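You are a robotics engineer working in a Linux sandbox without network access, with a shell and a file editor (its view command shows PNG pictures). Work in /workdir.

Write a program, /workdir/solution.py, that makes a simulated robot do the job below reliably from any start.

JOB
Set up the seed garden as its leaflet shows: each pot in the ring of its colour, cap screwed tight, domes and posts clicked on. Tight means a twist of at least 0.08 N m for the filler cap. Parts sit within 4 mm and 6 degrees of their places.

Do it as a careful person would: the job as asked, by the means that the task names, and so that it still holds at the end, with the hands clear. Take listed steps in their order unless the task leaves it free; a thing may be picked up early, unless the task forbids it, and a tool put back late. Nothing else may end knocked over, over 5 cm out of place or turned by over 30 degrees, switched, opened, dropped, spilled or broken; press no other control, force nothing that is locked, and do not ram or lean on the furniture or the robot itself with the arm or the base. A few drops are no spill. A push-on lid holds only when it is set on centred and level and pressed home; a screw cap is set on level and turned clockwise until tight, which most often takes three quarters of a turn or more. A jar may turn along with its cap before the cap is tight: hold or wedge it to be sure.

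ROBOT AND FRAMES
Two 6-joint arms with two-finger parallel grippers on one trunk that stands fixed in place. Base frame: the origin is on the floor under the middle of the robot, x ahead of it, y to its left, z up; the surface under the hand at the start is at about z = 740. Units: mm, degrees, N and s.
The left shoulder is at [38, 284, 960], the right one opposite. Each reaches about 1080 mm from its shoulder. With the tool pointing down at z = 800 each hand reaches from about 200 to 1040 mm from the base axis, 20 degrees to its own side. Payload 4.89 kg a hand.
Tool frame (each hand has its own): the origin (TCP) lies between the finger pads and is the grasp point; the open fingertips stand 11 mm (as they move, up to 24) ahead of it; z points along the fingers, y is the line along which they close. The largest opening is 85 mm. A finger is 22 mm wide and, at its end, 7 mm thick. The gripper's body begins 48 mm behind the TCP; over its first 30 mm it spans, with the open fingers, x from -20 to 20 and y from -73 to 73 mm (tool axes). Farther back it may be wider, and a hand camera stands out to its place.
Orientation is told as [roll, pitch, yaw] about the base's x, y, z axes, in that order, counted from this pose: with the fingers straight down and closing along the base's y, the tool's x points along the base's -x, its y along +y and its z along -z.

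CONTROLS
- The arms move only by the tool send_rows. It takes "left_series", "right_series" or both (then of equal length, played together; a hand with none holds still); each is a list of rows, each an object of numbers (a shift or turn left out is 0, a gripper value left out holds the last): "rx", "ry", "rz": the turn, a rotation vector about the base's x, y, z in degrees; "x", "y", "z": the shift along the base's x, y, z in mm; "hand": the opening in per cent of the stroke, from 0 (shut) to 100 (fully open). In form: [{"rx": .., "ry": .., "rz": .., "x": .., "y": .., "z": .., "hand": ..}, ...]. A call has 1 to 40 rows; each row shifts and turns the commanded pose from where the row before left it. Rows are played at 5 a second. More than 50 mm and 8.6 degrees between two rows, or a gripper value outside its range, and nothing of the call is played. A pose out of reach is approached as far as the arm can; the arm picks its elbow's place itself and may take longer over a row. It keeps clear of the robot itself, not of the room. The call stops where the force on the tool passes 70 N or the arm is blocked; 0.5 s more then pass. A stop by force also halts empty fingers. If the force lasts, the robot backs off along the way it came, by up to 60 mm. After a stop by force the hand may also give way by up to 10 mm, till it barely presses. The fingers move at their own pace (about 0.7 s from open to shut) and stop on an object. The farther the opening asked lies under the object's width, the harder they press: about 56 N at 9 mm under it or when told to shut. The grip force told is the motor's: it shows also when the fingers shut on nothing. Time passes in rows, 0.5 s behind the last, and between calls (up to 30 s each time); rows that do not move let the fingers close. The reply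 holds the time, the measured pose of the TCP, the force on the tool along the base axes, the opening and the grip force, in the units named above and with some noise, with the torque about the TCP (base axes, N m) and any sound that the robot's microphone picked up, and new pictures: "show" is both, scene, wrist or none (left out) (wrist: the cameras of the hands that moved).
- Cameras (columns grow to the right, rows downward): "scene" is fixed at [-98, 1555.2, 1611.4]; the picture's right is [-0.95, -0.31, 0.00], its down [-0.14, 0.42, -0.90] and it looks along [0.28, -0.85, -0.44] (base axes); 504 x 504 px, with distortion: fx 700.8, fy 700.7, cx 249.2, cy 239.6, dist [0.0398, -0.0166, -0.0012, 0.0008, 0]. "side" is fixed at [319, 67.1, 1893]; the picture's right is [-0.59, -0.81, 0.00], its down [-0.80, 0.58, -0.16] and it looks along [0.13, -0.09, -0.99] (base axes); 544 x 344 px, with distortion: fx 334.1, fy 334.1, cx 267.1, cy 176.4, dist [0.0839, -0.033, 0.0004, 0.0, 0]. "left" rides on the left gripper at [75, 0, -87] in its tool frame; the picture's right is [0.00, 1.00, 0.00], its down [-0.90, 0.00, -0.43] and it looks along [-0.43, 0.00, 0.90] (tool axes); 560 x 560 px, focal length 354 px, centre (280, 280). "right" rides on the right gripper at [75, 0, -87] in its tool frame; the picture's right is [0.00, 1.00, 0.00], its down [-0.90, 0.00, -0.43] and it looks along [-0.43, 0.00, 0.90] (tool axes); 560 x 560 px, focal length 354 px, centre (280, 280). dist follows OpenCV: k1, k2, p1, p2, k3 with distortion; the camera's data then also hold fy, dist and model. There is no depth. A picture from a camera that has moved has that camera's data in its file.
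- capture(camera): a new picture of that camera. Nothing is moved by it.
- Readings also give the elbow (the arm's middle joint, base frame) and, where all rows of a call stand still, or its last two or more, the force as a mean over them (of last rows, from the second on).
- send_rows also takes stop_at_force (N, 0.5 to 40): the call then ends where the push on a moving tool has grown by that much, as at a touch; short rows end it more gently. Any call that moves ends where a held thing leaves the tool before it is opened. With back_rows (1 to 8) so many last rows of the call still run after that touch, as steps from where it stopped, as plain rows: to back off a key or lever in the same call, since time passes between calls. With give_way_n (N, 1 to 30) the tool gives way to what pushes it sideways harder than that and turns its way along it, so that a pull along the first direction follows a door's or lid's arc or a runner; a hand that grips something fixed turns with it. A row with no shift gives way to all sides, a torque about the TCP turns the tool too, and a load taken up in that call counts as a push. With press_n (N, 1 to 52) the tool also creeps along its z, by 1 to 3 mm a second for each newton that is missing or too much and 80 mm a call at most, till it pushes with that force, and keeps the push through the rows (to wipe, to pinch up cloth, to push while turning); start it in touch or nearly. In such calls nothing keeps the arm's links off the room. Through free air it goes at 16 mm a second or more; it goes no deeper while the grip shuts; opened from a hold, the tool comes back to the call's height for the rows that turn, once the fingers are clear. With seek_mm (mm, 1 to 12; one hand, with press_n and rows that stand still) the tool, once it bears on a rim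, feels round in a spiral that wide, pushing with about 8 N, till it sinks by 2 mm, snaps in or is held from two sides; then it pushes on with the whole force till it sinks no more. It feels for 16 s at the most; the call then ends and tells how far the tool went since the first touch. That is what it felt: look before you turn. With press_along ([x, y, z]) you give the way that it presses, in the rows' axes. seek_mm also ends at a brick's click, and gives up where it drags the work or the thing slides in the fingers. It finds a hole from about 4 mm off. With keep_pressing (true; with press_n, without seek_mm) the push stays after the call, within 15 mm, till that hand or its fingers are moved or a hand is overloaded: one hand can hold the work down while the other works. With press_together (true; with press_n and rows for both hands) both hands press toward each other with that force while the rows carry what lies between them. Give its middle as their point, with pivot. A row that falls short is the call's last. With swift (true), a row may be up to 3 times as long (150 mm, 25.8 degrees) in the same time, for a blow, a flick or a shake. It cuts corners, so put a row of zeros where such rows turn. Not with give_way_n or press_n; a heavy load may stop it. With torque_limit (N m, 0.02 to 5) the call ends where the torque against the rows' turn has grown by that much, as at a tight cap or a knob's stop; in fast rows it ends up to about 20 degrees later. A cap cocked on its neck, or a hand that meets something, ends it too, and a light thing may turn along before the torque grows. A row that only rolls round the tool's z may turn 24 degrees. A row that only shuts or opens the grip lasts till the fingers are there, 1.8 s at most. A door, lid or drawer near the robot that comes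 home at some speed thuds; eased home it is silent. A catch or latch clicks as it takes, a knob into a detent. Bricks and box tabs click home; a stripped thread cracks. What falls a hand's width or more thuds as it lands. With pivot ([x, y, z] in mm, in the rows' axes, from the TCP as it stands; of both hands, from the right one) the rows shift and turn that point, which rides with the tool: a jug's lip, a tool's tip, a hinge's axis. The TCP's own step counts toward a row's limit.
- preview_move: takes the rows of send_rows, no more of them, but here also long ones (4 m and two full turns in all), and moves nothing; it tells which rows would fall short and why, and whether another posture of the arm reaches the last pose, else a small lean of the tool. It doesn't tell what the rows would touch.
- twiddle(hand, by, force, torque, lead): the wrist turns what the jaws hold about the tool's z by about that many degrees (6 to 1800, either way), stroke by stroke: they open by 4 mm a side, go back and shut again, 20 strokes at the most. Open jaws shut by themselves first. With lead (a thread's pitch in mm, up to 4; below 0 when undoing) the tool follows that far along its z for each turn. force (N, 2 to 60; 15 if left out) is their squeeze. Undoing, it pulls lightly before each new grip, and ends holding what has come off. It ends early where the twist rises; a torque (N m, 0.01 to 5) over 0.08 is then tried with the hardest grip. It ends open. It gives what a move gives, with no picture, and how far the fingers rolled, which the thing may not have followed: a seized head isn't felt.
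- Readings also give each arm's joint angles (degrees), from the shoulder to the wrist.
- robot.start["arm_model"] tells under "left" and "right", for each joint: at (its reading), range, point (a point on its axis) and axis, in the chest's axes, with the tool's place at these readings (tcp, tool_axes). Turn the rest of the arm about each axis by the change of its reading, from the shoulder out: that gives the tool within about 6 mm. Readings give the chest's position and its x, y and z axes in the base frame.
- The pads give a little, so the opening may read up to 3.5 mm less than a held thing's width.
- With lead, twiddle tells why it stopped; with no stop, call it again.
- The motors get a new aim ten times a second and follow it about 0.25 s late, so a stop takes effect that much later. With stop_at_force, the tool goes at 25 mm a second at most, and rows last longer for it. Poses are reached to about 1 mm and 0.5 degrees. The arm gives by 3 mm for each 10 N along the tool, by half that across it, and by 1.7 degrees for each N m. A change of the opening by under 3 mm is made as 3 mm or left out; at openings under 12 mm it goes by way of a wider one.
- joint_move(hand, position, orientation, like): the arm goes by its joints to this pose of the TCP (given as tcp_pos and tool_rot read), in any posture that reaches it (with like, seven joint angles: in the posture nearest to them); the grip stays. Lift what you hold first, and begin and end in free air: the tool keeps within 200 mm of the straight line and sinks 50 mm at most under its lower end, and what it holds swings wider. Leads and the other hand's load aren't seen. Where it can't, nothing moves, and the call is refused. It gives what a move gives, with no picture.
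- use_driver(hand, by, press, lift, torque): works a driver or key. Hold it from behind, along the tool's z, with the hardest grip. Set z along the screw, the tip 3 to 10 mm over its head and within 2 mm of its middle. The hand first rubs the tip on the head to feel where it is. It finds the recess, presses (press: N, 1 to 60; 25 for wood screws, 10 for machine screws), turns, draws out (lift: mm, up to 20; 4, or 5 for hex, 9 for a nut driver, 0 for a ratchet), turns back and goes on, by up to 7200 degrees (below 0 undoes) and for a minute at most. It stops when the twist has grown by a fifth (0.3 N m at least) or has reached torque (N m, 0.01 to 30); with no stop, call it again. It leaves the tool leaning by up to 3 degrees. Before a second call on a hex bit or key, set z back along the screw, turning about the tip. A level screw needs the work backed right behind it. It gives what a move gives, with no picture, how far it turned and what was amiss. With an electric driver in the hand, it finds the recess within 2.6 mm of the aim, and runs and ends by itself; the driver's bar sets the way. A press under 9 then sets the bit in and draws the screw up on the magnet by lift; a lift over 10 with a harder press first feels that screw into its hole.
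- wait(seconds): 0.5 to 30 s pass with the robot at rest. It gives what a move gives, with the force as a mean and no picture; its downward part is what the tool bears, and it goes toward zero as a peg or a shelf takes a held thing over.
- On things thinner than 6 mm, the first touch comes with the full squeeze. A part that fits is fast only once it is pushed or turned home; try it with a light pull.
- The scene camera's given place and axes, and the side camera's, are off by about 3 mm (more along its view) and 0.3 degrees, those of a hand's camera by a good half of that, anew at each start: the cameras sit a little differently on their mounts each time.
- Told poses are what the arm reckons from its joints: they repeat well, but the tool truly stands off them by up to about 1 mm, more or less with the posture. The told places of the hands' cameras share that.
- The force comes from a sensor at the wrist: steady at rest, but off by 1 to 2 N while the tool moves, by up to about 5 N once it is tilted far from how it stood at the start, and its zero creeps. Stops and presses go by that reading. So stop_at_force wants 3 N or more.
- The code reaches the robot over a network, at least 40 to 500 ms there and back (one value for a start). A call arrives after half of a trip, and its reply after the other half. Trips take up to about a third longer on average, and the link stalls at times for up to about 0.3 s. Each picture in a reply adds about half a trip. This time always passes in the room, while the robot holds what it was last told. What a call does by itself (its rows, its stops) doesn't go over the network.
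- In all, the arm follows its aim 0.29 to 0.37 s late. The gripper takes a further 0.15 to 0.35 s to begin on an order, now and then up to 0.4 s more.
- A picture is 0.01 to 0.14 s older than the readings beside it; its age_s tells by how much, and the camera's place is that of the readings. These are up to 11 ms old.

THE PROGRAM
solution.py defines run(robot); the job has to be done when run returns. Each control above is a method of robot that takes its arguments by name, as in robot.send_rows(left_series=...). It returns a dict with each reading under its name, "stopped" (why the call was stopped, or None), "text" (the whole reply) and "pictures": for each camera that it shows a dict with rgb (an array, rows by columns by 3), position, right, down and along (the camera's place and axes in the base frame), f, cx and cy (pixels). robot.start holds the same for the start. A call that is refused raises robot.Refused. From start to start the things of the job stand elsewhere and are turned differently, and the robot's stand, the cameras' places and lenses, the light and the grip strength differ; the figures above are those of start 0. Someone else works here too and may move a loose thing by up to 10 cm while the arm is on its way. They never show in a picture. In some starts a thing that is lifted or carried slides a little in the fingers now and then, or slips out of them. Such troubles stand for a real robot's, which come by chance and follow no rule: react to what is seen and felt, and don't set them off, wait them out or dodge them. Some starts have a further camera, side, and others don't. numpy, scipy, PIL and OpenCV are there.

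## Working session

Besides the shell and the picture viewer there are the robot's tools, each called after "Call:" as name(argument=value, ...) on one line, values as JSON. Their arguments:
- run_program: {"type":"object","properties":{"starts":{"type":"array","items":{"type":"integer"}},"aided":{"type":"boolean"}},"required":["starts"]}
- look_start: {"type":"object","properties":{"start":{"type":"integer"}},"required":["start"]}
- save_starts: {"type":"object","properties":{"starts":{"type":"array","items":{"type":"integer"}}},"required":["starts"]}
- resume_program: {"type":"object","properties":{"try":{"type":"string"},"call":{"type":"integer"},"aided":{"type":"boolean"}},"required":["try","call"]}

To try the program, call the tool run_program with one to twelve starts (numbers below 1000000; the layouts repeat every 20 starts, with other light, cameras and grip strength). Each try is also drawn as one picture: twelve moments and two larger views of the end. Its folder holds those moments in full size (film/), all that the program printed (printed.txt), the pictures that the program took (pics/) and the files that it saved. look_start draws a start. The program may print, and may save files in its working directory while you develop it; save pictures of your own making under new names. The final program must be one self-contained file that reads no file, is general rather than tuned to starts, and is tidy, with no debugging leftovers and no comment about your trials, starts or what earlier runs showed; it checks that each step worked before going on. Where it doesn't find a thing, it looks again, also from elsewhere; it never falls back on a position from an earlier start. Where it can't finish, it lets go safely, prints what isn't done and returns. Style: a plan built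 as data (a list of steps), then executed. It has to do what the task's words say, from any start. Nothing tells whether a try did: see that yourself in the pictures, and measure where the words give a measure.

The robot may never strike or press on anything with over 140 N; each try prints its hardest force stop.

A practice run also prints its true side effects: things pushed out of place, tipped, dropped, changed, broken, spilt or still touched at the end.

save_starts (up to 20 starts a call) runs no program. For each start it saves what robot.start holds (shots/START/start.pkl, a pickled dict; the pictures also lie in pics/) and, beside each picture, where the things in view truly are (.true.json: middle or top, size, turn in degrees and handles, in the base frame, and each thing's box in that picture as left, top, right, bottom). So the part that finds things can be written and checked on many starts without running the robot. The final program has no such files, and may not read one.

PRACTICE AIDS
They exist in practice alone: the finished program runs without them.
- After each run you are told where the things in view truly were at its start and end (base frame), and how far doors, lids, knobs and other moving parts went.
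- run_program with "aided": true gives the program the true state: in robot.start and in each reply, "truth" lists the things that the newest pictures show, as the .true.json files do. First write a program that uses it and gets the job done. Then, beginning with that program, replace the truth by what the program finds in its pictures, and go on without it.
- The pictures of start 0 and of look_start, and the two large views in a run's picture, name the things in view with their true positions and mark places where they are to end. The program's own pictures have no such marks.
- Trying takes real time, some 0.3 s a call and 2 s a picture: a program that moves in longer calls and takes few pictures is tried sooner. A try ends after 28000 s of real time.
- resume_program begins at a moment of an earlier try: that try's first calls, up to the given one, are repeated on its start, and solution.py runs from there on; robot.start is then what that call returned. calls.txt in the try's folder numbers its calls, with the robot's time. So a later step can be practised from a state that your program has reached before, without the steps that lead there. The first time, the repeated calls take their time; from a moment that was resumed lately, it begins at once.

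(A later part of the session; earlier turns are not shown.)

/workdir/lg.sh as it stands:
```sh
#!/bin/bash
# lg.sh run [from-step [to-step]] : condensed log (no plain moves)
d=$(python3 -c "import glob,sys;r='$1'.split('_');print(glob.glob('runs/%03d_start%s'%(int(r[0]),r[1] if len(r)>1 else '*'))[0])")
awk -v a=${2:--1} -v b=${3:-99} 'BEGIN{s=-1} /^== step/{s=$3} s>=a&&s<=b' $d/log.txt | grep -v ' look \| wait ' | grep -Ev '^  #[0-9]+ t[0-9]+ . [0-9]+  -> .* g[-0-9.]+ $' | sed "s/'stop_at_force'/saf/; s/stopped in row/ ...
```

```bash
cd /workdir && sed -n 420,740p src/p1_vision.py; W=220 ./lg.sh 60_718 | grep -n -i "lamp\|MISHAP" | tail -50
```

```text
                cv2.fillConvexPoly(mask, hull, 0)
        return cv2.erode(mask, np.ones((9, 9), np.uint8)).astype(np.float32)

    def map(self, cue, blur=0.0):
        """How much each pixel is of a colour; for the other cues its brightness, or all its channels."""
        if (cue, blur) not in self.maps:
            if blur:
                image = cv2.GaussianBlur(self.map(cue), (0, 0), blur).reshape(self.map(cue).shape)
            elif cue not in COLOURS:
                image = self.rgb if cue == "any" else self.rgb.mean(axis=2, keepdims=True)
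            else:
                hue, saturation, value = cv2.split(cv2.cvtColor(self.rgb, cv2.COLOR_RGB2HSV))
                middle, tolerance, drift, s_low, s_high, v_low, v_high = COLOURS[cue]
                glare = np.clip((value - 0.82) / 0.15, 0, 1)    # it shifts hues and washes them out
                middle, tolerance, s_low = middle + drift * glare, tolerance + 10 * glare, s_low * (1 - 0.4 * glare)
                margins = [(tolerance - np.abs((hue - middle + 180) % 360 - 180)) / 4,
                           (saturation - s_low) / (0.3 * s_low), (s_high - saturation) / 0.1,
                           (value - v_low) / 0.06, (v_high - value) / 0.1]
                image = np.clip(0.5 + np.min(margins, axis=0), 0, 1).astype(np.float32)
            self.maps[cue, blur] = image
        return self.maps[cue, blur]

    def agreement(self, pixels, normals, cues, reach, blur=0.0):
        """How well the two sides of each edge point bear out its cue, from -1 to 1.

        The edge points run along the first axis."""
        result = np.zeros(pixels.shape[:-1])
        for cue in set(cues):
            chosen = cues == cue
            inside, outside = (read(self.map(cue, blur), pixels[chosen] + side * reach * normals[chosen])
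                               for side in (-1, 1))
            step = inside - outside
            if cue not in COLOURS:
                step = {"light": step, "dark": -step, "any": np.abs(step)}[cue].max(axis=-1)
                step = step / np.minimum(0.02 + 0.08 * (inside + outside).mean(axis=-1), 0.12)
            result[chosen] = np.clip(step, -1, 1)
        return result

    def find_edges(self, pixels, normals, cues, reach):
        """For each edge point the offset along its normal to the likeliest edge, and that edge's quality."""
        offsets = np.arange(-reach - 1, reach + 1.01, 0.5)
        line = pixels[:, None] + offsets[:, None] * normals[:, None]
        sideways = normals[:, None, ::-1] * [1, -1]
        profile = sum(read(self.rgb, line + step * sideways) for step in (-1, 0, 1)) / 3
        slope = np.linalg.norm(profile[:, 2:] - profile[:, :-2], axis=2)
        before, here, after = slope[:, :-2], slope[:, 1:-1], slope[:, 2:]
        offsets, line = offsets[2:-2], line[:, 2:-2]
        quality = np.clip(2 * self.agreement(line, np.broadcast_to(normals[:, None], line.shape), cues, 2.0), 0, 1)
        quality *= np.clip(here / 0.02 - 0.5, 0, 1) * ((here >= before) & (here > after))
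        best = np.argmax(quality * np.sqrt(here) * np.exp(-(offsets / reach) ** 2), axis=1)
        pick = np.arange(len(best)), best
        fine = 0.25 * (before - after)[pick] / np.minimum((before - 2 * here + after)[pick], -1e-6)
        inside, outside = (np.clip((read(self.rgb, line[pick] + side * normals).min(axis=1) - 0.93) / 0.06, 0, 1)
                           for side in (-3, 3))   # overexposed white spreads over its edge
        return offsets[best] + np.clip(fine, -0.25, 0.25) + 0.55 * (outside - inside), quality[pick]


# ---------------------------------------------------------------------------- finding and measuring

def visible_outline(shape, pose, view, others):
    """The edge points, in the base frame, that neither the thing itself nor anything else hides."""
    eye = origin(view.pose)
    points, tangents, outs, cues = shape.outline(carry(inverse(pose), eye))
    points, tangents, outs = carry(pose, points), tangents @ pose[:3, :3].T, outs @ pose[:3, :3].T
    steps = np.r_[2.5:100:2.5, 100:length(eye - origin(pose)):5]
    rays = points[:, None] + steps[:, None] * unit(eye - points)[:, None]
    seen = read(view.free, view.project(points)) > 0.99
    seen &= Thing(shape, pose).gap(rays).min(axis=1) > -0.6
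    for other in others:
        if length((origin(other.pose) - origin(pose))[:2]) < shape.radius + other.shape.radius + 160:
            seen[seen] &= other.gap(rays[seen]).min(axis=1, initial=1) > -0.3
    return points[seen], tangents[seen], outs[seen], cues[seen]


def rate(shape, pose, views, others=()):
    """The share of the visible outline that the pictures bear out.

    Little outline earns little, and so does a thing of the wrong colour."""
    found, coloured = [], []
    for view in views:
        points, tangents, outs, cues = visible_outline(shape, pose, view, others)
        crown = view.project(carry(pose, shape.crown))
        showing = read(view.free, crown)
        if shape.tint and showing @ read(view.map(shape.tint), crown) < 0.45 * showing.sum():
            return 0.0
        pixels, normals = view.project_edges(points, tangents, outs)
        offsets, quality = view.find_edges(pixels, normals, cues, 2.5)
        found.extend(quality * np.exp(-(offsets / 1.3) ** 4))
        for colour in COLOURS.keys() & set(cues):
            coloured.extend(read(view.map(colour), (pixels - 2 * normals)[cues == colour]))
    share = sum(found) / max(len(found), 20 if shape.round else 70)
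    return float(min(share, 0.25 + np.mean(coloured)) if len(coloured) > 10 else share)


def match(shape, pose, view, others, reach):
    """The visible edge points, their normals in the picture, and the offsets and qualities of the edges found."""
    points, tangents, outs, cues = visible_outline(shape, pose, view, others)
    pixels, normals = view.project_edges(points, tangents, outs)
    return points, normals, *view.find_edges(pixels, normals, cues, reach)


def robust_step(rows, misses, weights, prior, reach):
    """The step in some unknowns that best explains the misses, heedless of outliers.

    The unknowns are counted in their own likely sizes, and stand at prior now."""
    step = np.zeros(len(prior))
    for tolerance in np.geomspace(reach, max(reach / 5, 0.45), 6):
        weight = weights / (1 + ((misses - rows @ step) / tolerance) ** 2) ** 1.5
        stiffness = rows.T @ (weight[:, None] * rows) + np.eye(len(prior))
        step = np.linalg.solve(stiffness, rows.T @ (weight * misses) - prior)
    return step


def fit(shape, pose, views, slack, others=(), frame=None, reaches=(5, 4, 3, 2, 2)):
    """Moves a shape from its guessed pose onto the edges in the pictures.

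    slack: how far it may shift and turn along and about the axes of frame (by default the base's
    axes at the shape's origin)."""
    frame = shift(*origin(pose)) if frame is None else frame
    guess, change = pose, np.zeros(6)
    for reach in reaches:
        evidence = []
        for view in views:
            points, normals, offsets, quality = match(shape, pose, view, others, reach)
            local = carry(inverse(view.pose), points)
            push = np.c_[normals, -np.sum(normals * local[:, :2], axis=1) / local[:, 2]] * view.focal / local[:, 2:]
            push = push @ view.pose[:3, :3].T @ frame[:3, :3]
            twist = np.radians(np.cross(carry(inverse(frame), points), push))
            evidence.append((np.c_[push, twist] * slack, offsets, quality))
        change += robust_step(*map(np.concatenate, zip(*evidence)), change, reach)
        pose = frame @ shift(*(change * slack)[:3]) @ turn(*(change * slack)[3:]) @ inverse(frame) @ guess
    return Thing(shape, pose, rate(shape, pose, views, others))


def fit_rig(shape, pose, views, others):
    """Fits the camera's mount and the arm's skew to pictures of a level thing from several sides.

    Gives the thing's pose, and its score in the picture that bears it out least."""
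    rig, mount, skew = views[0].rig, views[0].rig.mount, views[0].rig.skew
    slack = np.r_[8, 8, 8, 3, 3, 3, 3, 0.3, 0.3, 0.3, 0.5, 0.5, np.full(3 * len(views), 0.4)]

    def assume(change):
        """Sets the rig accordingly; gives the thing's pose for each picture, as the readings err a little."""
        place, spin, offset, tilt, lean, errors = np.split(change * slack, [3, 4, 7, 10, 12])
        rig.mount, rig.skew = mount @ shift(*offset) @ turn(*tilt), turn(*lean) @ skew
        return [shift(*place + error) @ pose @ turn(z=spin[0]) for error in errors.reshape(-1, 3)]

    def across(change):
        """Where the matched points come to lie in the pictures, measured along their normals."""
        return np.concatenate([np.sum(view.project(carry(seen, own)) * normal, axis=1)
                               for view, seen, own, normal in zip(views, assume(change), owns, normals)])

    change = np.zeros(len(slack))
    for reach in (10, 8, 6, 4, 3, 2, 2):
        poses = assume(change)
        points, normals, offsets, quality = zip(*(match(shape, seen, view, others, reach)
                                                  for seen, view in zip(poses, views)))
        owns = [carry(inverse(seen), matched) for seen, matched in zip(poses, points)]
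        rows = np.array([across(change + nudge) - across(change) for nudge in 0.01 * np.eye(len(slack))]).T / 0.01
        change += robust_step(rows, np.concatenate(offsets), np.concatenate(quality), change, reach)
    poses = assume(change)
    score = min(rate(shape, seen, [view], others) for seen, view in zip(poses, views))
    return Thing(shape, np.mean(poses, axis=0), score)


def rough_scores(shape, pose, shifts, view, step):
    """How well the picture suits the shape at pose plus each of the shifts, to within step."""
    eye = origin(view.pose)
    points, tangents, outs, cues = shape.outline(carry(inverse(pose), eye))
    if not shape.round:
        points, tangents, outs, cues = points[::3], tangents[::3], outs[::3], cues[::3]
    axes, points = pose[:3, :3].T, carry(pose, points)
    _, normals = view.project_edges(points, tangents @ axes, outs @ axes)
    pixels = view.project(points[:, None] + shifts)
    reach = max(1.5, round(0.7 * step * view.focal / length(eye - origin(pose))))
    agreement = view.agreement(pixels, np.broadcast_to(normals[:, None], pixels.shape), cues, reach, reach / 2)
    weights = np.where(cues == "any", 0.6, 1.0)
    return weights @ (np.maximum(agreement, -0.3) * read(view.free, pixels)) / weights.sum()


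def square(half, step):
    ticks = np.arange(-half, half + 1e-6, step)
    return np.stack([*np.meshgrid(ticks, ticks), np.zeros((len(ticks),) * 2)], axis=-1).reshape(-1, 3)


LEVEL_SLACK = (8, 8, 0.7, 0, 0, 4)


def stands_clear(shape, pose, others, margin):
    core = carry(pose, np.linspace([0, 0, 6], [0, 0, shape.height - 6], 9))
    return all(other.gap(core).min() > margin for other in others if other.shape is not RACK)


def distinct(shape, seeds, others, most):
    """The best poses among (score, pose) pairs that differ from each other and lie in no other thing."""
    chosen = []
    for _, pose in sorted(seeds, key=lambda seed: -seed[0]):
        differs = (length(origin(pose) - origin(other)) > 12 or length(turn_between(pose, other)) > 20
                   for other in chosen)
        if len(chosen) < most and stands_clear(shape, pose, others, 0) and all(differs):
            chosen.append(pose)
    return chosen


def search(shape, view, centre, half, others, turns=(0,)):
    """Upright things of this shape that stand at centre's height and within half of it, the best first."""
    step, tile = (2.5, 20) if shape.round else (9, 72)
    shifts, seeds, found = square(tile, step), [], []
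    colours = [cue for cue in [shape.tint] + [edge.cue for edge in shape.edges] if cue in COLOURS]
    for place in centre + square(2 * tile * np.ceil((half - tile) / (2 * tile)), 2 * tile):
        around = view.project(place + square(tile + shape.radius, step) + [0, 0, 0.9 * shape.height])
        showing = read(view.free, around) * (read(view.map(colours[0], 2), around) if colours else 1)
        for angle in turns if showing.max() > 0.3 else ():
            pose = shift(*place) @ turn(z=angle)
            scores = rough_scores(shape, pose, shifts, view, step)
            seeds.append((scores.max(), shift(*shifts[scores.argmax()]) @ pose))
    for pose in distinct(shape, seeds, others, 8):
        if len(turns) > 1:
            pose = sharpen(shape, [pose @ turn(z=angle) for angle in range(-4, 5)], square(step, 3), [view])
        found.append(fit(shape, pose, [view], LEVEL_SLACK, others, reaches=(4, 3, 2, 2)))
    return sorted(found, key=lambda thing: -thing.score)


def sharpen(shape, poses, shifts, views):
    """The one of these poses, with the one of these shifts, that suits the pictures best."""
    scores = np.array([sum(rough_scores(shape, pose, shifts, view, 3) for view in views) for pose in poses])
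    pose, best = np.unravel_index(scores.argmax(), scores.shape)
    return shift(*shifts[best]) @ poses[pose]


class Sweep:
    """Scores a shape quickly with its middle at each of many places, on a coarse grid laid over one picture."""
    CELL, CELLS, WAYS = 3, 300, 16

    def __init__(self, view, places):
        self.view, self.tiles, self.responses = view, [], {}
        cells = np.clip(self.cell(view.project(places)), 30, self.CELLS - 30) @ [1, self.CELLS]
        tiles = (places - places.min(axis=0)) // [95, 95, 50] @ [1, 10, 100]
        for chosen in (np.flatnonzero(tiles == tile) for tile in set(tiles)):
            self.tiles.append((chosen, places[chosen].mean(axis=0), *np.unique(cells[chosen], return_inverse=True)))

    def cell(self, pixels):
        return np.rint((pixels - self.view.middle) / self.CELL + self.CELLS / 2).astype(int)

    def response(self, cue):
        """How well each cell suits an edge of that cue, for each way that the edge may face."""
        if cue not in self.responses:
            pixels = self.view.middle + self.CELL * (np.indices((self.CELLS,) * 2).T - self.CELLS / 2)
            angles = np.linspace(0, 2 * np.pi, self.WAYS, endpoint=False)
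            self.responses[cue] = np.ravel([
                self.view.agreement(pixels, np.broadcast_to(normal, pixels.shape), np.repeat(cue, self.CELLS), 3, 1.5)
                .clip(-0.3) * read(self.view.free, pixels) for normal in np.c_[np.cos(angles), np.sin(angles)]
            ]).astype(np.float32) * (0.6 if cue == "any" else 1)
        return self.responses[cue]

    def scores(self, shape, attitude):
        result = np.zeros(sum(len(chosen) for chosen, *_ in self.tiles))
        for chosen, middle, cells, back in self.tiles:
            pose = shift(*middle) @ attitude
            points, tangents, outs, cues = shape.outline(carry(inverse(pose), origin(self.view.pose)))
            pixels, normals = self.view.project_edges(carry(pose, points), *[tangents, outs] @ pose[:3, :3].T)
            ways = np.rint(np.arctan2(*normals.T[::-1]) * self.WAYS / (2 * np.pi)).astype(int) % self.WAYS
            offsets = np.c_[np.rint((pixels - self.view.project(middle)) / self.CELL).astype(int), ways]
            offsets = offsets @ self.CELLS ** np.arange(3)
            total = sum(self.response(cue).take(offsets[cues == cue, None] + cells, mode="clip").sum(axis=0)
                        for cue in set(cues))
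            result[chosen] = total[back] / np.where(cues == "any", 0.6, 1).sum()
        return result


def pin_down(shape, pose, views, others, lean):
    """Fits a round shape from a rough pose, whose tilt may be off by lean; one picture in three may fail it."""
    middle, shifts = shift(z=shape.height / 2), np.array(list(product(range(-4, 5, 2), repeat=3)))
    leans, swing = ((-lean, 0, lean), 4) if lean else ((0,), 0)
    poses = [pose @ middle @ turn(*way) @ inverse(middle) for way in product(leans, leans)]
    pose = sharpen(shape, poses, shifts, views)
    pose = fit(shape, pose, views, (4, 4, 4, swing, swing, swing), others, pose @ middle, (4, 3, 2, 2)).pose
    score = np.average(sorted(rate(shape, pose, [view], others) for view in views), weights=(1, 3, 2))
    if shape.mouth:
        score += 0.6 * max(rate(replace(shape, edges=shape.mouth, tint=None), pose, views, others) - 0.08, 0)
    return Thing(shape, pose, score - 0.015 * swing)


def locate(shape, views, centre, half, level, others):
    """Round things of this shape in any attitude, with their middles near centre, from three pictures.

    The best come first; lying on the mat, whose height is level, speaks for a find."""
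    heights = np.arange(max(centre[2] - half, level - 6), min(centre[2] + half, level + 92 + shape.height / 2), 6)
    places = np.array([np.r_[centre[:2], z] + square(half, 4) for z in heights])
    if shape.tint:
        places = places[np.median([read(view.map(shape.tint, 5), view.project(places)) for view in views], 0) > 0.25]
    places = places.reshape(-1, 3)
    for other in others:
        if other.shape is not RACK:
            places = places[other.gap(places) > 3]
    if not len(places):
        return []
    sweeps, seeds, found = [Sweep(view, places) for view in views], [], []
    step = np.degrees(16 / max(shape.height, 2 * shape.radius))
    for tilt in np.linspace(0, 180, round(180 / max(step, 11)) + 1):
        for angle in np.linspace(0, 360, int(360 * np.sin(np.radians(tilt)) / step) + 1, endpoint=False):
            attitude = turn(z=angle) @ turn(y=tilt) @ turn(z=-angle) @ shift(z=-shape.height / 2)
            scores = np.array([sweep.scores(shape.toppled if tilt else shape, attitude) for sweep in sweeps])
            scores = scores.sum(axis=0) - 0.5 * scores.min(axis=0)
            scores[places[:, 2] + carry(attitude, shape.points)[:, 2].min() < level - 16] = 0
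            for _ in range(2 if tilt else 8):
                best = places[scores.argmax()]
                seeds.append((scores.max() + 0.2 * (not tilt), shift(*best) @ attitude))
                scores[np.abs(places - best).max(axis=1) < 25] = 0
    for pose in distinct(shape, seeds, others, 16):
        found.append(pin_down(shape.toppled, pose, views, others, step / 3))
        if tilt_of(found[-1].pose) < 12:
            upright = shift(*carry(found[-1].pose, [0, 0, shape.height / 2])) @ shift(z=-shape.height / 2)
            found[-1:] = [pin_down(look, upright, views, others, 0) for look in (shape, shape.toppled)]
    found = [thing for thing in found if stands_clear(shape, thing.pose, others, 2)]
    return sorted(found, key=lambda thing: -thing.score - 0.07 * (abs(thing.points[:, 2].min() - level) < 3))
6:     search lamp bar #10 z751 2.0s 0.95 [377 139 752]; 0.47 [377 45 751]; 0.39 [570 302 751]; 0.36 [376 235 751]; 0.31 [643 145 751]
347:== step 18 lamp bar -> post 1  (call 602, real 1643s)
349:     follow lamp bar [605] 0.97 [377.3 137.0 751.1] h90.5 l0.0 d[0.8 -2.4 0.0]  TRUE[-0 -1 -1] tilt0
351:     follow lamp bar [605, 608] 0.88 [377.3 136.9 751.1] h90.5 l0.0 d[-0.0 -0.2 0.0]  TRUE[-0 -1 -1] tilt0
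358:     load lamp bar [617] 0.67 [451.3 228.0 1013.1] h86.2 l0.3 d[-0.1 0.5 0.3] in hand [-34.4 -0.1 25.9] [0.4 0.1 -179.8] TRUE[-0 -1 -1] tilt0
359:     load lamp bar [620] 0.80 [509.1 142.3 959.6] h85.7 l0.5 d[-0.1 -0.0 -0.3] in hand [-34.5 -0.1 25.7] [0.1 0.1 -179.7] TRUE[-0 -0 -2] tilt0
363:     sits lamp bar [629, 626] 0.58 [509.5 142.7 921.1] h85.8 l0.2 d[0.1 0.6 0.5]  TRUE[-1 -1 -1] tilt0
364:  MISHAP the lamp bar does not sit in its place
365:== step 18 lamp bar -> post 1  (call 629, real 1696s)
367:     sits lamp bar [633, 630] 0.59 [509.2 141.5 920.1] h85.8 l0.9 d[0.1 -0.6 -0.5]  TRUE[-0 1 -0] tilt0
368:     search lamp bar #636 z751 2.0s 0.36 [528 42 751]; 0.28 [606 149 751]
369:     search lamp bar #636 z741 2.0s 0.29 [551 190 741]; 0.28 [638 155 741]
370:     search lamp bar #636 z926 2.2s 0.71 [507 146 925]; 0.52 [616 126 926]
371:     fit lamp bar [636] 0.98 [509.4 144.1 921.7] h85.3 l0.9 d[2.0 -1.6 -3.6] 
372:     fit lamp bar [636] 0.50 [615.9 124.5 925.2] h176.3 l0.4 d[0.1 -2.0 -0.4] 
373:     fit lamp bar [636] 0.29 [465.2 156.2 925.1] h156.4 l0.7 d[-0.7 -1.6 -0.5] 
374:     fit lamp bar [636] 0.33 [497.4 3.9 924.2] h85.3 l0.9 d[0.4 -0.3 -1.2] 
375:     fit lamp bar [636] 0.22 [609.9 101.5 925.2] h161.0 l0.3 d[0.5 0.2 -0.4] 
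376:     fit lamp bar [636] 0.16 [442.7 146.6 925.1] h63.5 l1.6 d[0.1 -0.3 -0.4] 
377:     fit lamp bar [636] 0.15 [468.6 157.0 925.7] h79.5 l0.4 d[-0.3 -0.5 0.6] 
378:     fit lamp bar [636] 0.13 [439.2 129.8 926.0] h120.6 l0.8 d[0.4 -1.3 0.4] 
380:     follow lamp bar [639] 0.61 [509.4 142.5 921.7] h85.8 l0.9 d[0.0 -1.6 0.0]  TRUE[-0 -1 -2] tilt0
381:     follow lamp bar [639] 0.88 [509.4 142.7 922.3] h85.8 l0.2 d[0.0 -1.4 0.6]  TRUE[-0 -1 -2] tilt0
383:     follow lamp bar [639, 642] 0.84 [509.3 142.6 922.3] h85.7 l0.2 d[-0.1 -0.0 0.0]  TRUE[-0 -1 -2] tilt0
390:     load lamp bar [651] 0.87 [589.8 367.3 1012.2] h85.7 l0.0 d[0.5 0.0 1.3] in hand [-34.3 -0.0 25.3] [-0.1 0.1 -0.0] TRUE[0 -0 -0] tilt0
391:     load lamp bar [654] 0.92 [508.6 141.6 958.4] h85.7 l0.3 d[-0.0 -0.1 -0.1] in hand [-34.3 -0.1 25.1] [-0.1 -0.3 0.1] TRUE[0 0 -0] tilt0
395:     sits lamp bar [665, 662] 0.86 [508.4 142.8 921.2] h85.8 l0.4 d[-0.4 0.9 0.7]  TRUE[-0 -1 -1] tilt0
396:     sits lamp bar [665] 0.90 [508.2 142.9 920.6] h85.8 l0.0 d[-0.6 1.0 0.0]  TRUE[-0 -1 -1] tilt0
```

```bash
cd /workdir && cat /tmp/sheet.py; cat /tmp/t714.py | head -40; ls runs/060_start718 | head -40; python3 /tmp/sheet.py runs/060_start718 626 629 633 636 662 665
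```

```text
import sys, glob
from PIL import Image, ImageDraw
d = sys.argv[1]; names = sys.argv[2:]
S = 420
sheet = Image.new('RGB', (4*S, ((len(names)+3)//4)*S))
for i, n in enumerate(names):
    dd = d
    if ':' in n: dd, n = n.split(':')
    f = glob.glob(f'/workdir/runs/{dd}/pics/{int(n):03d}_*.png')[0]
    t = Image.open(f).convert('RGB').resize((S, S))
    ImageDraw.Draw(t).text((4, 4), dd[-3:] + ' ' + n, fill=(255, 0, 0))
    sheet.paste(t, ((i % 4) * S, (i // 4) * S))
sheet.save('/tmp/sheet.png')
import sys, json, time; sys.path.insert(0, '/workdir')
import numpy as np, importlib.util
from PIL import Image
spec = importlib.util.spec_from_file_location('S', sys.argv[1] if len(sys.argv) > 1 else '/workdir/final_051.py'); S = importlib.util.module_from_spec(spec); sys.modules['S'] = S; spec.loader.exec_module(S)
def cam(j):
    T = np.eye(4); T[:3, :3] = S.Rotation.from_matrix(np.array([j['right'], j['down'], j['along']]).T).as_matrix(); T[:3, 3] = j['position']; return T
MOUNT = cam(dict(right=[0, 1, 0], down=[-.9, 0, -.43], along=[-.43, 0, .9], position=[75, 0, -87]))
def view(d, n):
    f = f'/workdir/runs/{d}/pics/{n:03d}_left'
    j = json.load(open(f + '.json')); rgb = np.array(Image.open(f + '.png').convert('RGB'))
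    rig = S.Rig(MOUNT, white=S.white_of(rgb))
    return S.View({**j, 'rgb': rgb}, rig, cam(j) @ S.inverse(MOUNT), 44)
if __name__ == '__main__':
    tank = S.Thing(S.TANK, S.shift(533, 29, 750) @ S.turn(z=-89))
    for n in (136, 139):
        v = view('052_start714', n)
        for h in (818.2, 822, 825, 828):
            t0 = time.time()
            F = S.search(S.DECK, v, np.array([533, 29, h]), 160, [tank], np.arange(0, 360, 5))
            out = []
            for f in F[:2]:
                g = S.fit(S.DECK, f.pose, [v], (3, 3, 3, 1.5, 1.5, 2), [tank])
                out.append(f'{f.score:.2f} {S.origin(f.pose).round(1)} h{S.heading(f.pose):.1f} clear {S.stands_clear(S.DECK, f.pose, [tank], 4)} -> {g.score:.2f} {S.origin(g.pose).round(1)} tilt {S.tilt_of(g.pose):.1f}')
            print(n, h, f'{time.time()-t0:.0f}s', ' | '.join(out))
calls.txt
film
film.png
log.txt
pics
printed.txt
solution.py
state0.pkl
state1.pkl
state10.pkl
state11.pkl
state12.pkl
state13.pkl
state14.pkl
state15.pkl
state16.pkl
state17.pkl
state18.pkl
state2.pkl
state3.pkl
state4.pkl
state5.pkl
state6.pkl
state7.pkl
state8.pkl
state9.pkl
views.pklTraceback (most recent call last):
  File "/tmp/sheet.py", line 9, in <module>
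    f = glob.glob(f'/workdir/runs/{dd}/pics/{int(n):03d}_*.png')[0]
        ~~~~~~~~~~~~~~~~~~~~~~~~~~~~~~~~~~~~~~~~~~~~~~~~~~~~~~~~^^^
IndexError: list index out of range
```

View /tmp/sheet.png

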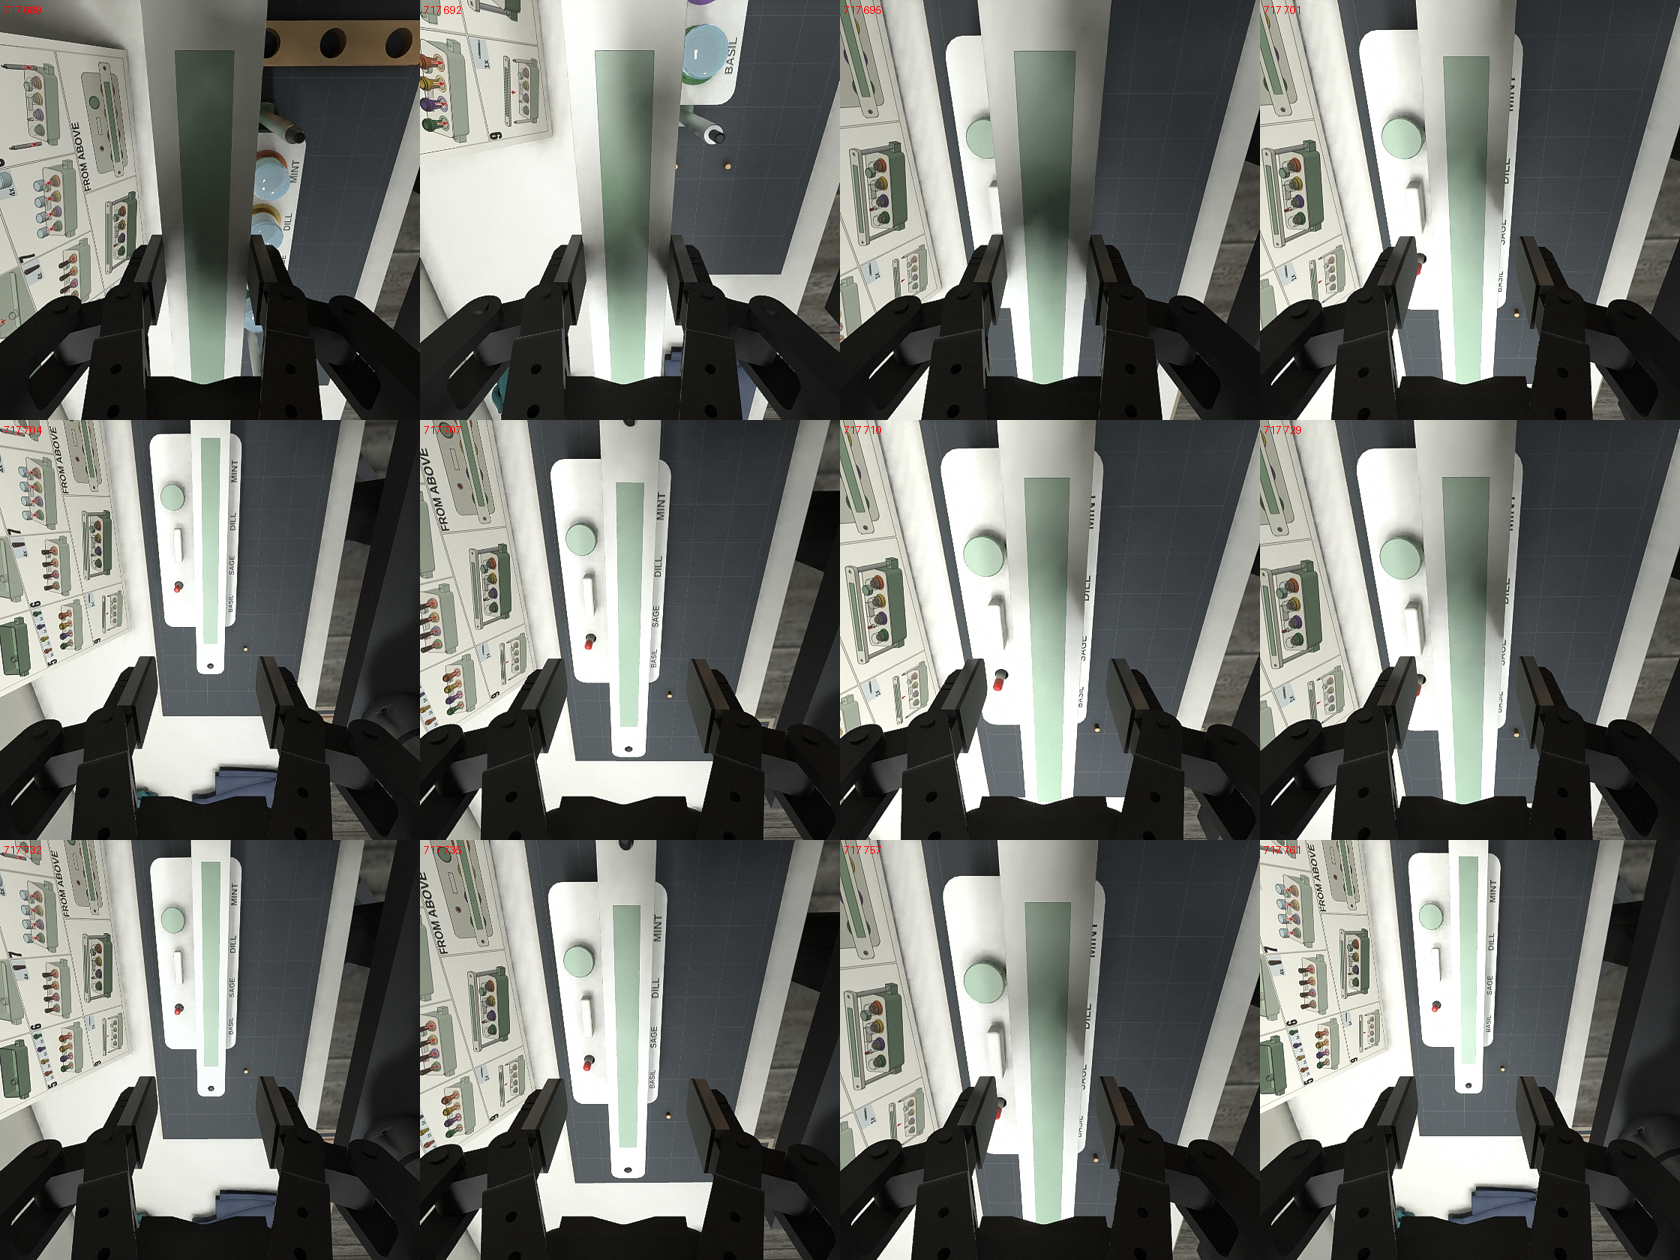

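```bash
cd /workdir && python3 /tmp/sheet.py 060_start718 626 629 630 633 636 639 662 665; W=220 ./lg.sh 60_717 | grep -i "sits lamp\|MISHAP"
```

```text
  MISHAP the cap has been moved
     sits lamp bar [688, 685] 0.86 [465.1 19.1 920.1] h90.6 l1.6 d[0.0 -0.0 -0.2]  TRUE[-0 0 -0] tilt0
  MISHAP the lamp bar does not sit in its place
     sits lamp bar [715, 712] 0.88 [465.4 19.9 919.9] h90.3 l0.3 d[0.1 0.2 -0.3]  TRUE[1 0 0] tilt0
     sits lamp bar [715] 0.86 [465.3 19.8 920.2] h90.2 l0.0 d[0.0 0.1 0.0]  TRUE[1 0 -0] tilt0Traceback (most recent call last):
  File "/tmp/sheet.py", line 9, in <module>
    f = glob.glob(f'/workdir/runs/{dd}/pics/{int(n):03d}_*.png')[0]
        ~~~~~~~~~~~~~~~~~~~~~~~~~~~~~~~~~~~~~~~~~~~~~~~~~~~~~~~~^^^
IndexError: list index out of range
```

View /tmp/sheet.png

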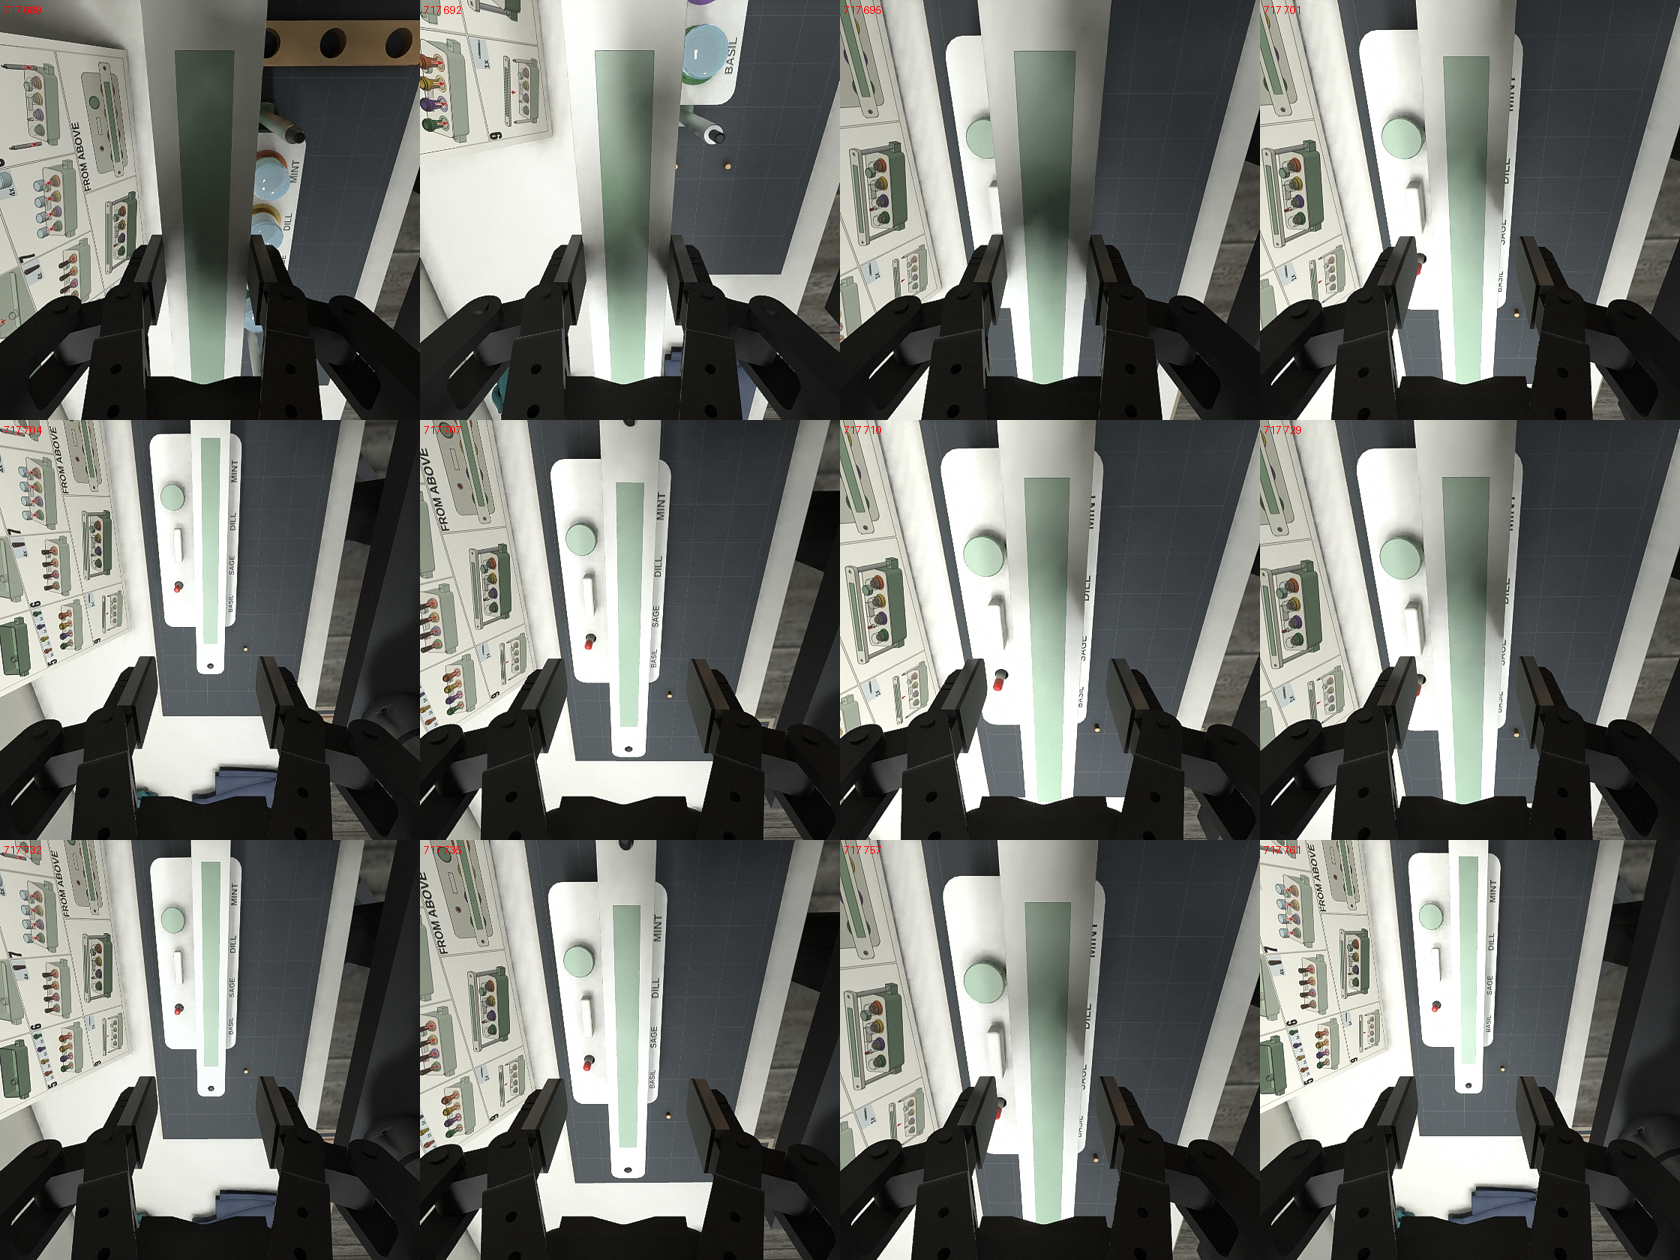

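```bash
cd /workdir && ls runs/060_start718/pics | grep png | tail -20; tail -5 runs/060_start718/calls.txt; cat dev.py | head -60
```

```text
633_left.png
639_left.png
643_left.png
657_left.png
660_left.png
666_left.png
669_left.png
672_left.png
679_left.png
682_left.png
683_left.png
686_left.png
689_left.png
692_left.png
695_left.png
701_left.png
704_left.png
707_left.png
716_left.png
719_left.png
663 1074.9 s preview_move
664 1077.7 s send_rows
665 1077.8 s capture
666 1082.8 s send_rows
667 1084.1 s send_rows
import pickle,glob,sys,time,os
os.environ['OMP_NUM_THREADS']='1';os.environ['OPENBLAS_NUM_THREADS']='1'
exec(open('/workdir/src/p1_vision.py').read())
DOWN=np.diag([-1.,1,-1,1])
def toolpose(p,r):
    T=shift(*p); T[:3,:3]=Rotation.from_euler('xyz',r,degrees=True).as_matrix(); return T@DOWN
def load(f,lens=None):
    p=pickle.load(open(f,'rb'))
    if lens is None:
        lens=Lens(p['white'] if 'white' in p else white_of(p['rgb']))
        if 'mount' in p: lens.mount=p['mount']
    v=View(p,lens,p['tool'] if 'tool' in p else toolpose(p['tcp'],p['rot']),p.get('w',85.3)); v.p=p; return v
def overlay(v,things,others=(),size=560,crop=None,pad=25,label='',dots=True):
    pts=[];cols=[]
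    for t in things:
        P,T,O,cu=visible_outline(t.shape,t.pose,v,[o for o in others if o is not t])
        if len(P)==0: continue
        px,n=v.project_edges(P,T,O); off,q=v.find_edges(px,n,cu,2.5); pts.append(px); cols.append(q*np.exp(-(off/1.3)**4))
    pts=np.concatenate(pts) if pts else np.zeros((0,2)); cols=np.concatenate(cols) if cols else []
    m=np.array([279.5,279.5]);k=size/560
    if crop and len(pts): m=(pts.min(0)+pts.max(0))/2; k=size/((pts.max(0)-pts.min(0)).max()+2*pad)
    M=np.array([[-k,0,size/2+k*m[0]],[0,-k,size/2+k*m[1]]]); src=v.p['rgb'][:,:,::-1].copy()
    e=cv2.morphologyEx(v.free,cv2.MORPH_GRADIENT,np.ones((2,2)))>0; src[e]=(255,255,0)
    im=cv2.warpAffine(src,M,(size,size),flags=cv2.INTER_CUBIC)
    for q,c in zip(pts@M[:,:2].T+M[:,2],cols if dots else []): cv2.circle(im,tuple(np.round(q*16).astype(int)),16,(0,255,0) if c>0.5 else (255,0,255),-1,cv2.LINE_AA,4)
    cv2.putText(im,label,(4,16),0,0.5,(0,255,255),1,cv2.LINE_AA)
    return im
def sheet(ims,out,nc=3):
    ims=list(ims)
    while len(ims)%nc: ims.append(np.zeros_like(ims[0]))
    cv2.imwrite(out,np.vstack([np.hstack(ims[i:i+nc]) for i in range(0,len(ims),nc)]))
def fmt(t): return f'({t.pose[0,3]:.1f},{t.pose[1,3]:.1f},{t.pose[2,3]:.1f},{heading(t.pose):.1f}) {t.score:.2f}'
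```

```bash
cd /workdir && python3 /tmp/sheet.py 060_start718 679 682 683 686 689 692 716 719 && echo ok; sed -n 1,40p rescore.py
```

```text
ok
import sys
exec(open('/workdir/show.py').read().split("if __name__")[0])
R={}
for r in sys.argv[2:]:
    V,F=views(runof(r)); C={}
    for ns,sn,pose,sc,m in F:
        if not any(k in sn for k in sys.argv[1].split(',')) or V[ns[0]]['step']<0: continue
        vs=[C.setdefault(n,None) or mk(V[n],m) for n in ns]; sh=SH[sn]
        held=V[ns[0]]['load'] and length(origin(pose)-origin(V[ns[0]]['tool']))<120 and pose[2,3]>800
        if held and sn=='HELD_SPONGE': sh=replace(sh,flat=(V[ns[0]]['w']+.5)/24.8)
        oth=[] if held else [p for p in vs[0].parts if p.shape.solids is not sh.solids or length(origin(p.pose)-origin(pose))>25]
        t=fit(sh,pose,vs,(2,2,1.5*bool(held or len(ns)>1),0,0,0),oth,reaches=(5,4,3,2,2))
        st='held' if held else 'loose' if pose[2,3]<760 else 'seated'
        R.setdefault((sn.split('[')[0],st,len(ns)),[]).append((t.score,sc,length(origin(t.pose)-origin(pose)),r,ns[0]))
for k in sorted(R):
    a=sorted(R[k]); print(k,len(a),'new',[round(x[0],2) for x in a[:3]],round(np.median([x[0] for x in a]),2),'old',round(min(x[1] for x in a),2),round(np.median([x[1] for x in a]),2),'shift',np.round(np.percentile([x[2] for x in a],[50,100]),1),a[0][3:])
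```

View /tmp/sheet.png

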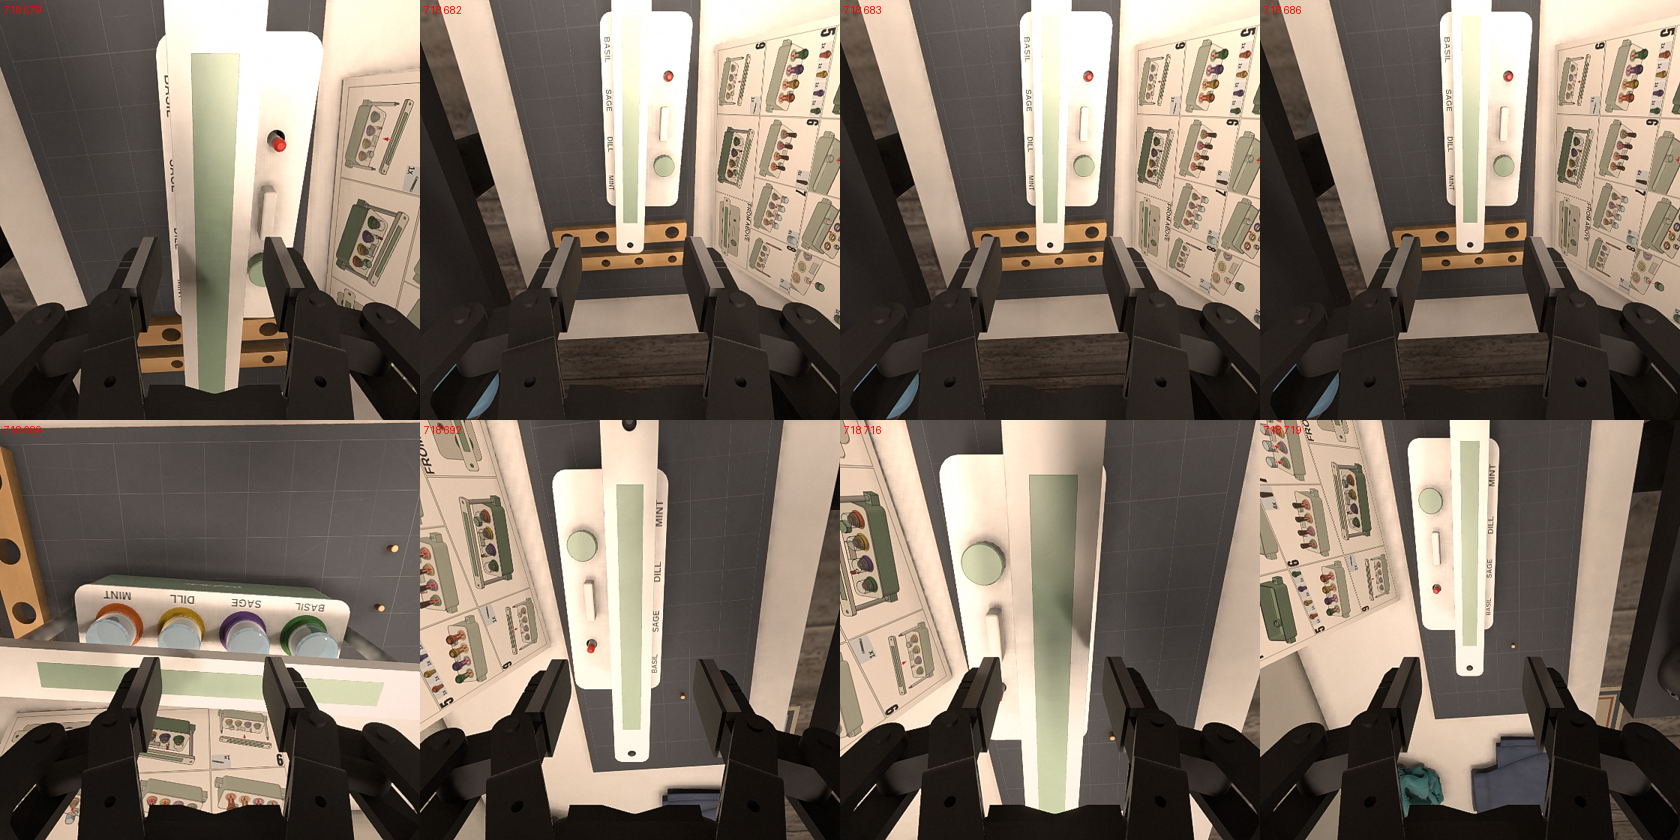

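```bash
cd /workdir && sed -n 1,40p show.py; ls runs | grep -c . ; ls -d runs/0[3-6]*/views.pkl | tr '\n' ' ' | cut -c1-1500
```

```text
"""show.py RUN out size ncols n[c|r|p]...   c=crop to fits, r=raw, p=all parts, z=zoom raw round fits"""
from dev import *
from PIL import Image
SH={s.name:s for s in [v for v in list(globals().values()) if isinstance(v,Shape)]+list(POTS.values())}
SH.update({**{k: v for k, v in list(globals().items()) if isinstance(v, Shape)}, **{f'{k}[{c}]': s for k, v in list(globals().items()) if isinstance(v, dict) and k!='SH' for c, s in v.items() if isinstance(s, Shape)}})
SH.update({'L:'+k: v.toppled for k, v in list(SH.items()) if v.round and all(isinstance(c, Cone) for c in v.solids)})
def views(run):
    D=pickle.load(open(run+'/views.pkl','rb')); fs=sorted((f for f in glob.glob(run+'/pics/*.png') if ('left' in f or 'right' in f) and not os.path.basename(f).startswith('000')),key=lambda f:int(os.path.basename(f).split('_')[0]))
    fs=fs[len(fs)-len(D['views']):]
    for d,f in zip(D['views'],fs): d['file']=f
    return {d['n']:d for d in D['views']},D['fits']
N=shift(75.08,0,-87.1); N[:3,:3]=Rotation.from_matrix(np.array([[0,1,0],[-.9026,0,-.4305],[-.4305,0,.9026]]).T).as_matrix()
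def mk(d,rig=None):
    p=dict(f=d['f'],cx=d['mid'][0]+.5,cy=d['mid'][1]+.5,rgb=np.array(Image.open(d['file']).convert('RGB')))
    if 'rig' in d: rig=Rig(**(rig or d['rig']))
    else: rig=Rig(inverse(d['tool'])@d['told']@(d['mount'] if rig is None else rig),white=d['white'])
    v=View(p,rig,d['tool'],d['w']); v.p=p; v.n=d['n']; v.parts=[Thing(SH[n],P) for n,P,_ in d['parts']]; v.d=d; return v
def runof(r): return r if '/' in r else glob.glob(f'runs/{int(r.split("_")[0]):03d}_start{r.split("_")[1] if "_" in r else "*"}')[0]
if __name__=='__main__':
    run,out,size,nc=runof(sys.argv[1]),sys.argv[2],int(sys.argv[3]),int(sys.argv[4]); V,F=views(run); ims=[]
    for a in sys.argv[5:]:
        n=int(a.rstrip('crpz')); fs=[f for f in F if n in f[0]]; v=mk(V[n],fs[-1][4] if fs else None)
        th=[Thing(SH[f[1]],f[2],f[3]) for f in fs]
        oth=[p for p in v.parts if all(p.shape.solids is not t.shape.solids or length(origin(p.pose)-origin(t.pose))>25 for t in th)]
        if 'p' in a: oth=v.parts; th=[t for t in oth if t.shape.edges]
        ims.append(overlay(v,[] if 'r' in a else th,oth,size,'c' in a or 'z' in a,label=f'{n} '+' '.join(f'{t.shape.name[:6]} {t.score:.2f}' for t in th[:3]),dots='z' not in a))
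    sheet(ims,out,nc)
154
runs/030_start14/views.pkl runs/031_start14/views.pkl runs/032_start14/views.pkl runs/032_start3/views.pkl runs/032_start7/views.pkl runs/033_start200/views.pkl runs/033_start221/views.pkl runs/033_start242/views.pkl runs/033_start263/views.pkl runs/033_start284/views.pkl runs/033_start305/views.pkl runs/033_start326/views.pkl runs/033_start347/views.pkl runs/033_start368/views.pkl runs/033_start389/views.pkl runs/033_start410/views.pkl runs/033_start432/views.pkl runs/034_start12/views.pkl runs/034_start16/views.pkl runs/034_start3/views.pkl runs/034_start4/views.pkl runs/034_start9/views.pkl runs/035_start10/views.pkl runs/035_start12/views.pkl runs/035_start3/views.pkl runs/035_start4/views.pkl runs/036_start10/views.pkl runs/036_start12/views.pkl runs/036_start3/views.pkl runs/036_start7/views.pkl runs/037_start10/views.pkl runs/037_start12/views.pkl runs/037_start16/views.pkl runs/037_start5/views.pkl runs/038_start7/views.pkl runs/039_start5/views.pkl runs/050_start612/views.pkl runs/050_start613/views.pkl runs/050_start615/views.pkl runs/050_start623/views.pkl runs/060_start714/views.pkl runs/060_start717/views.pkl runs/060_start718/views.pkl 
```

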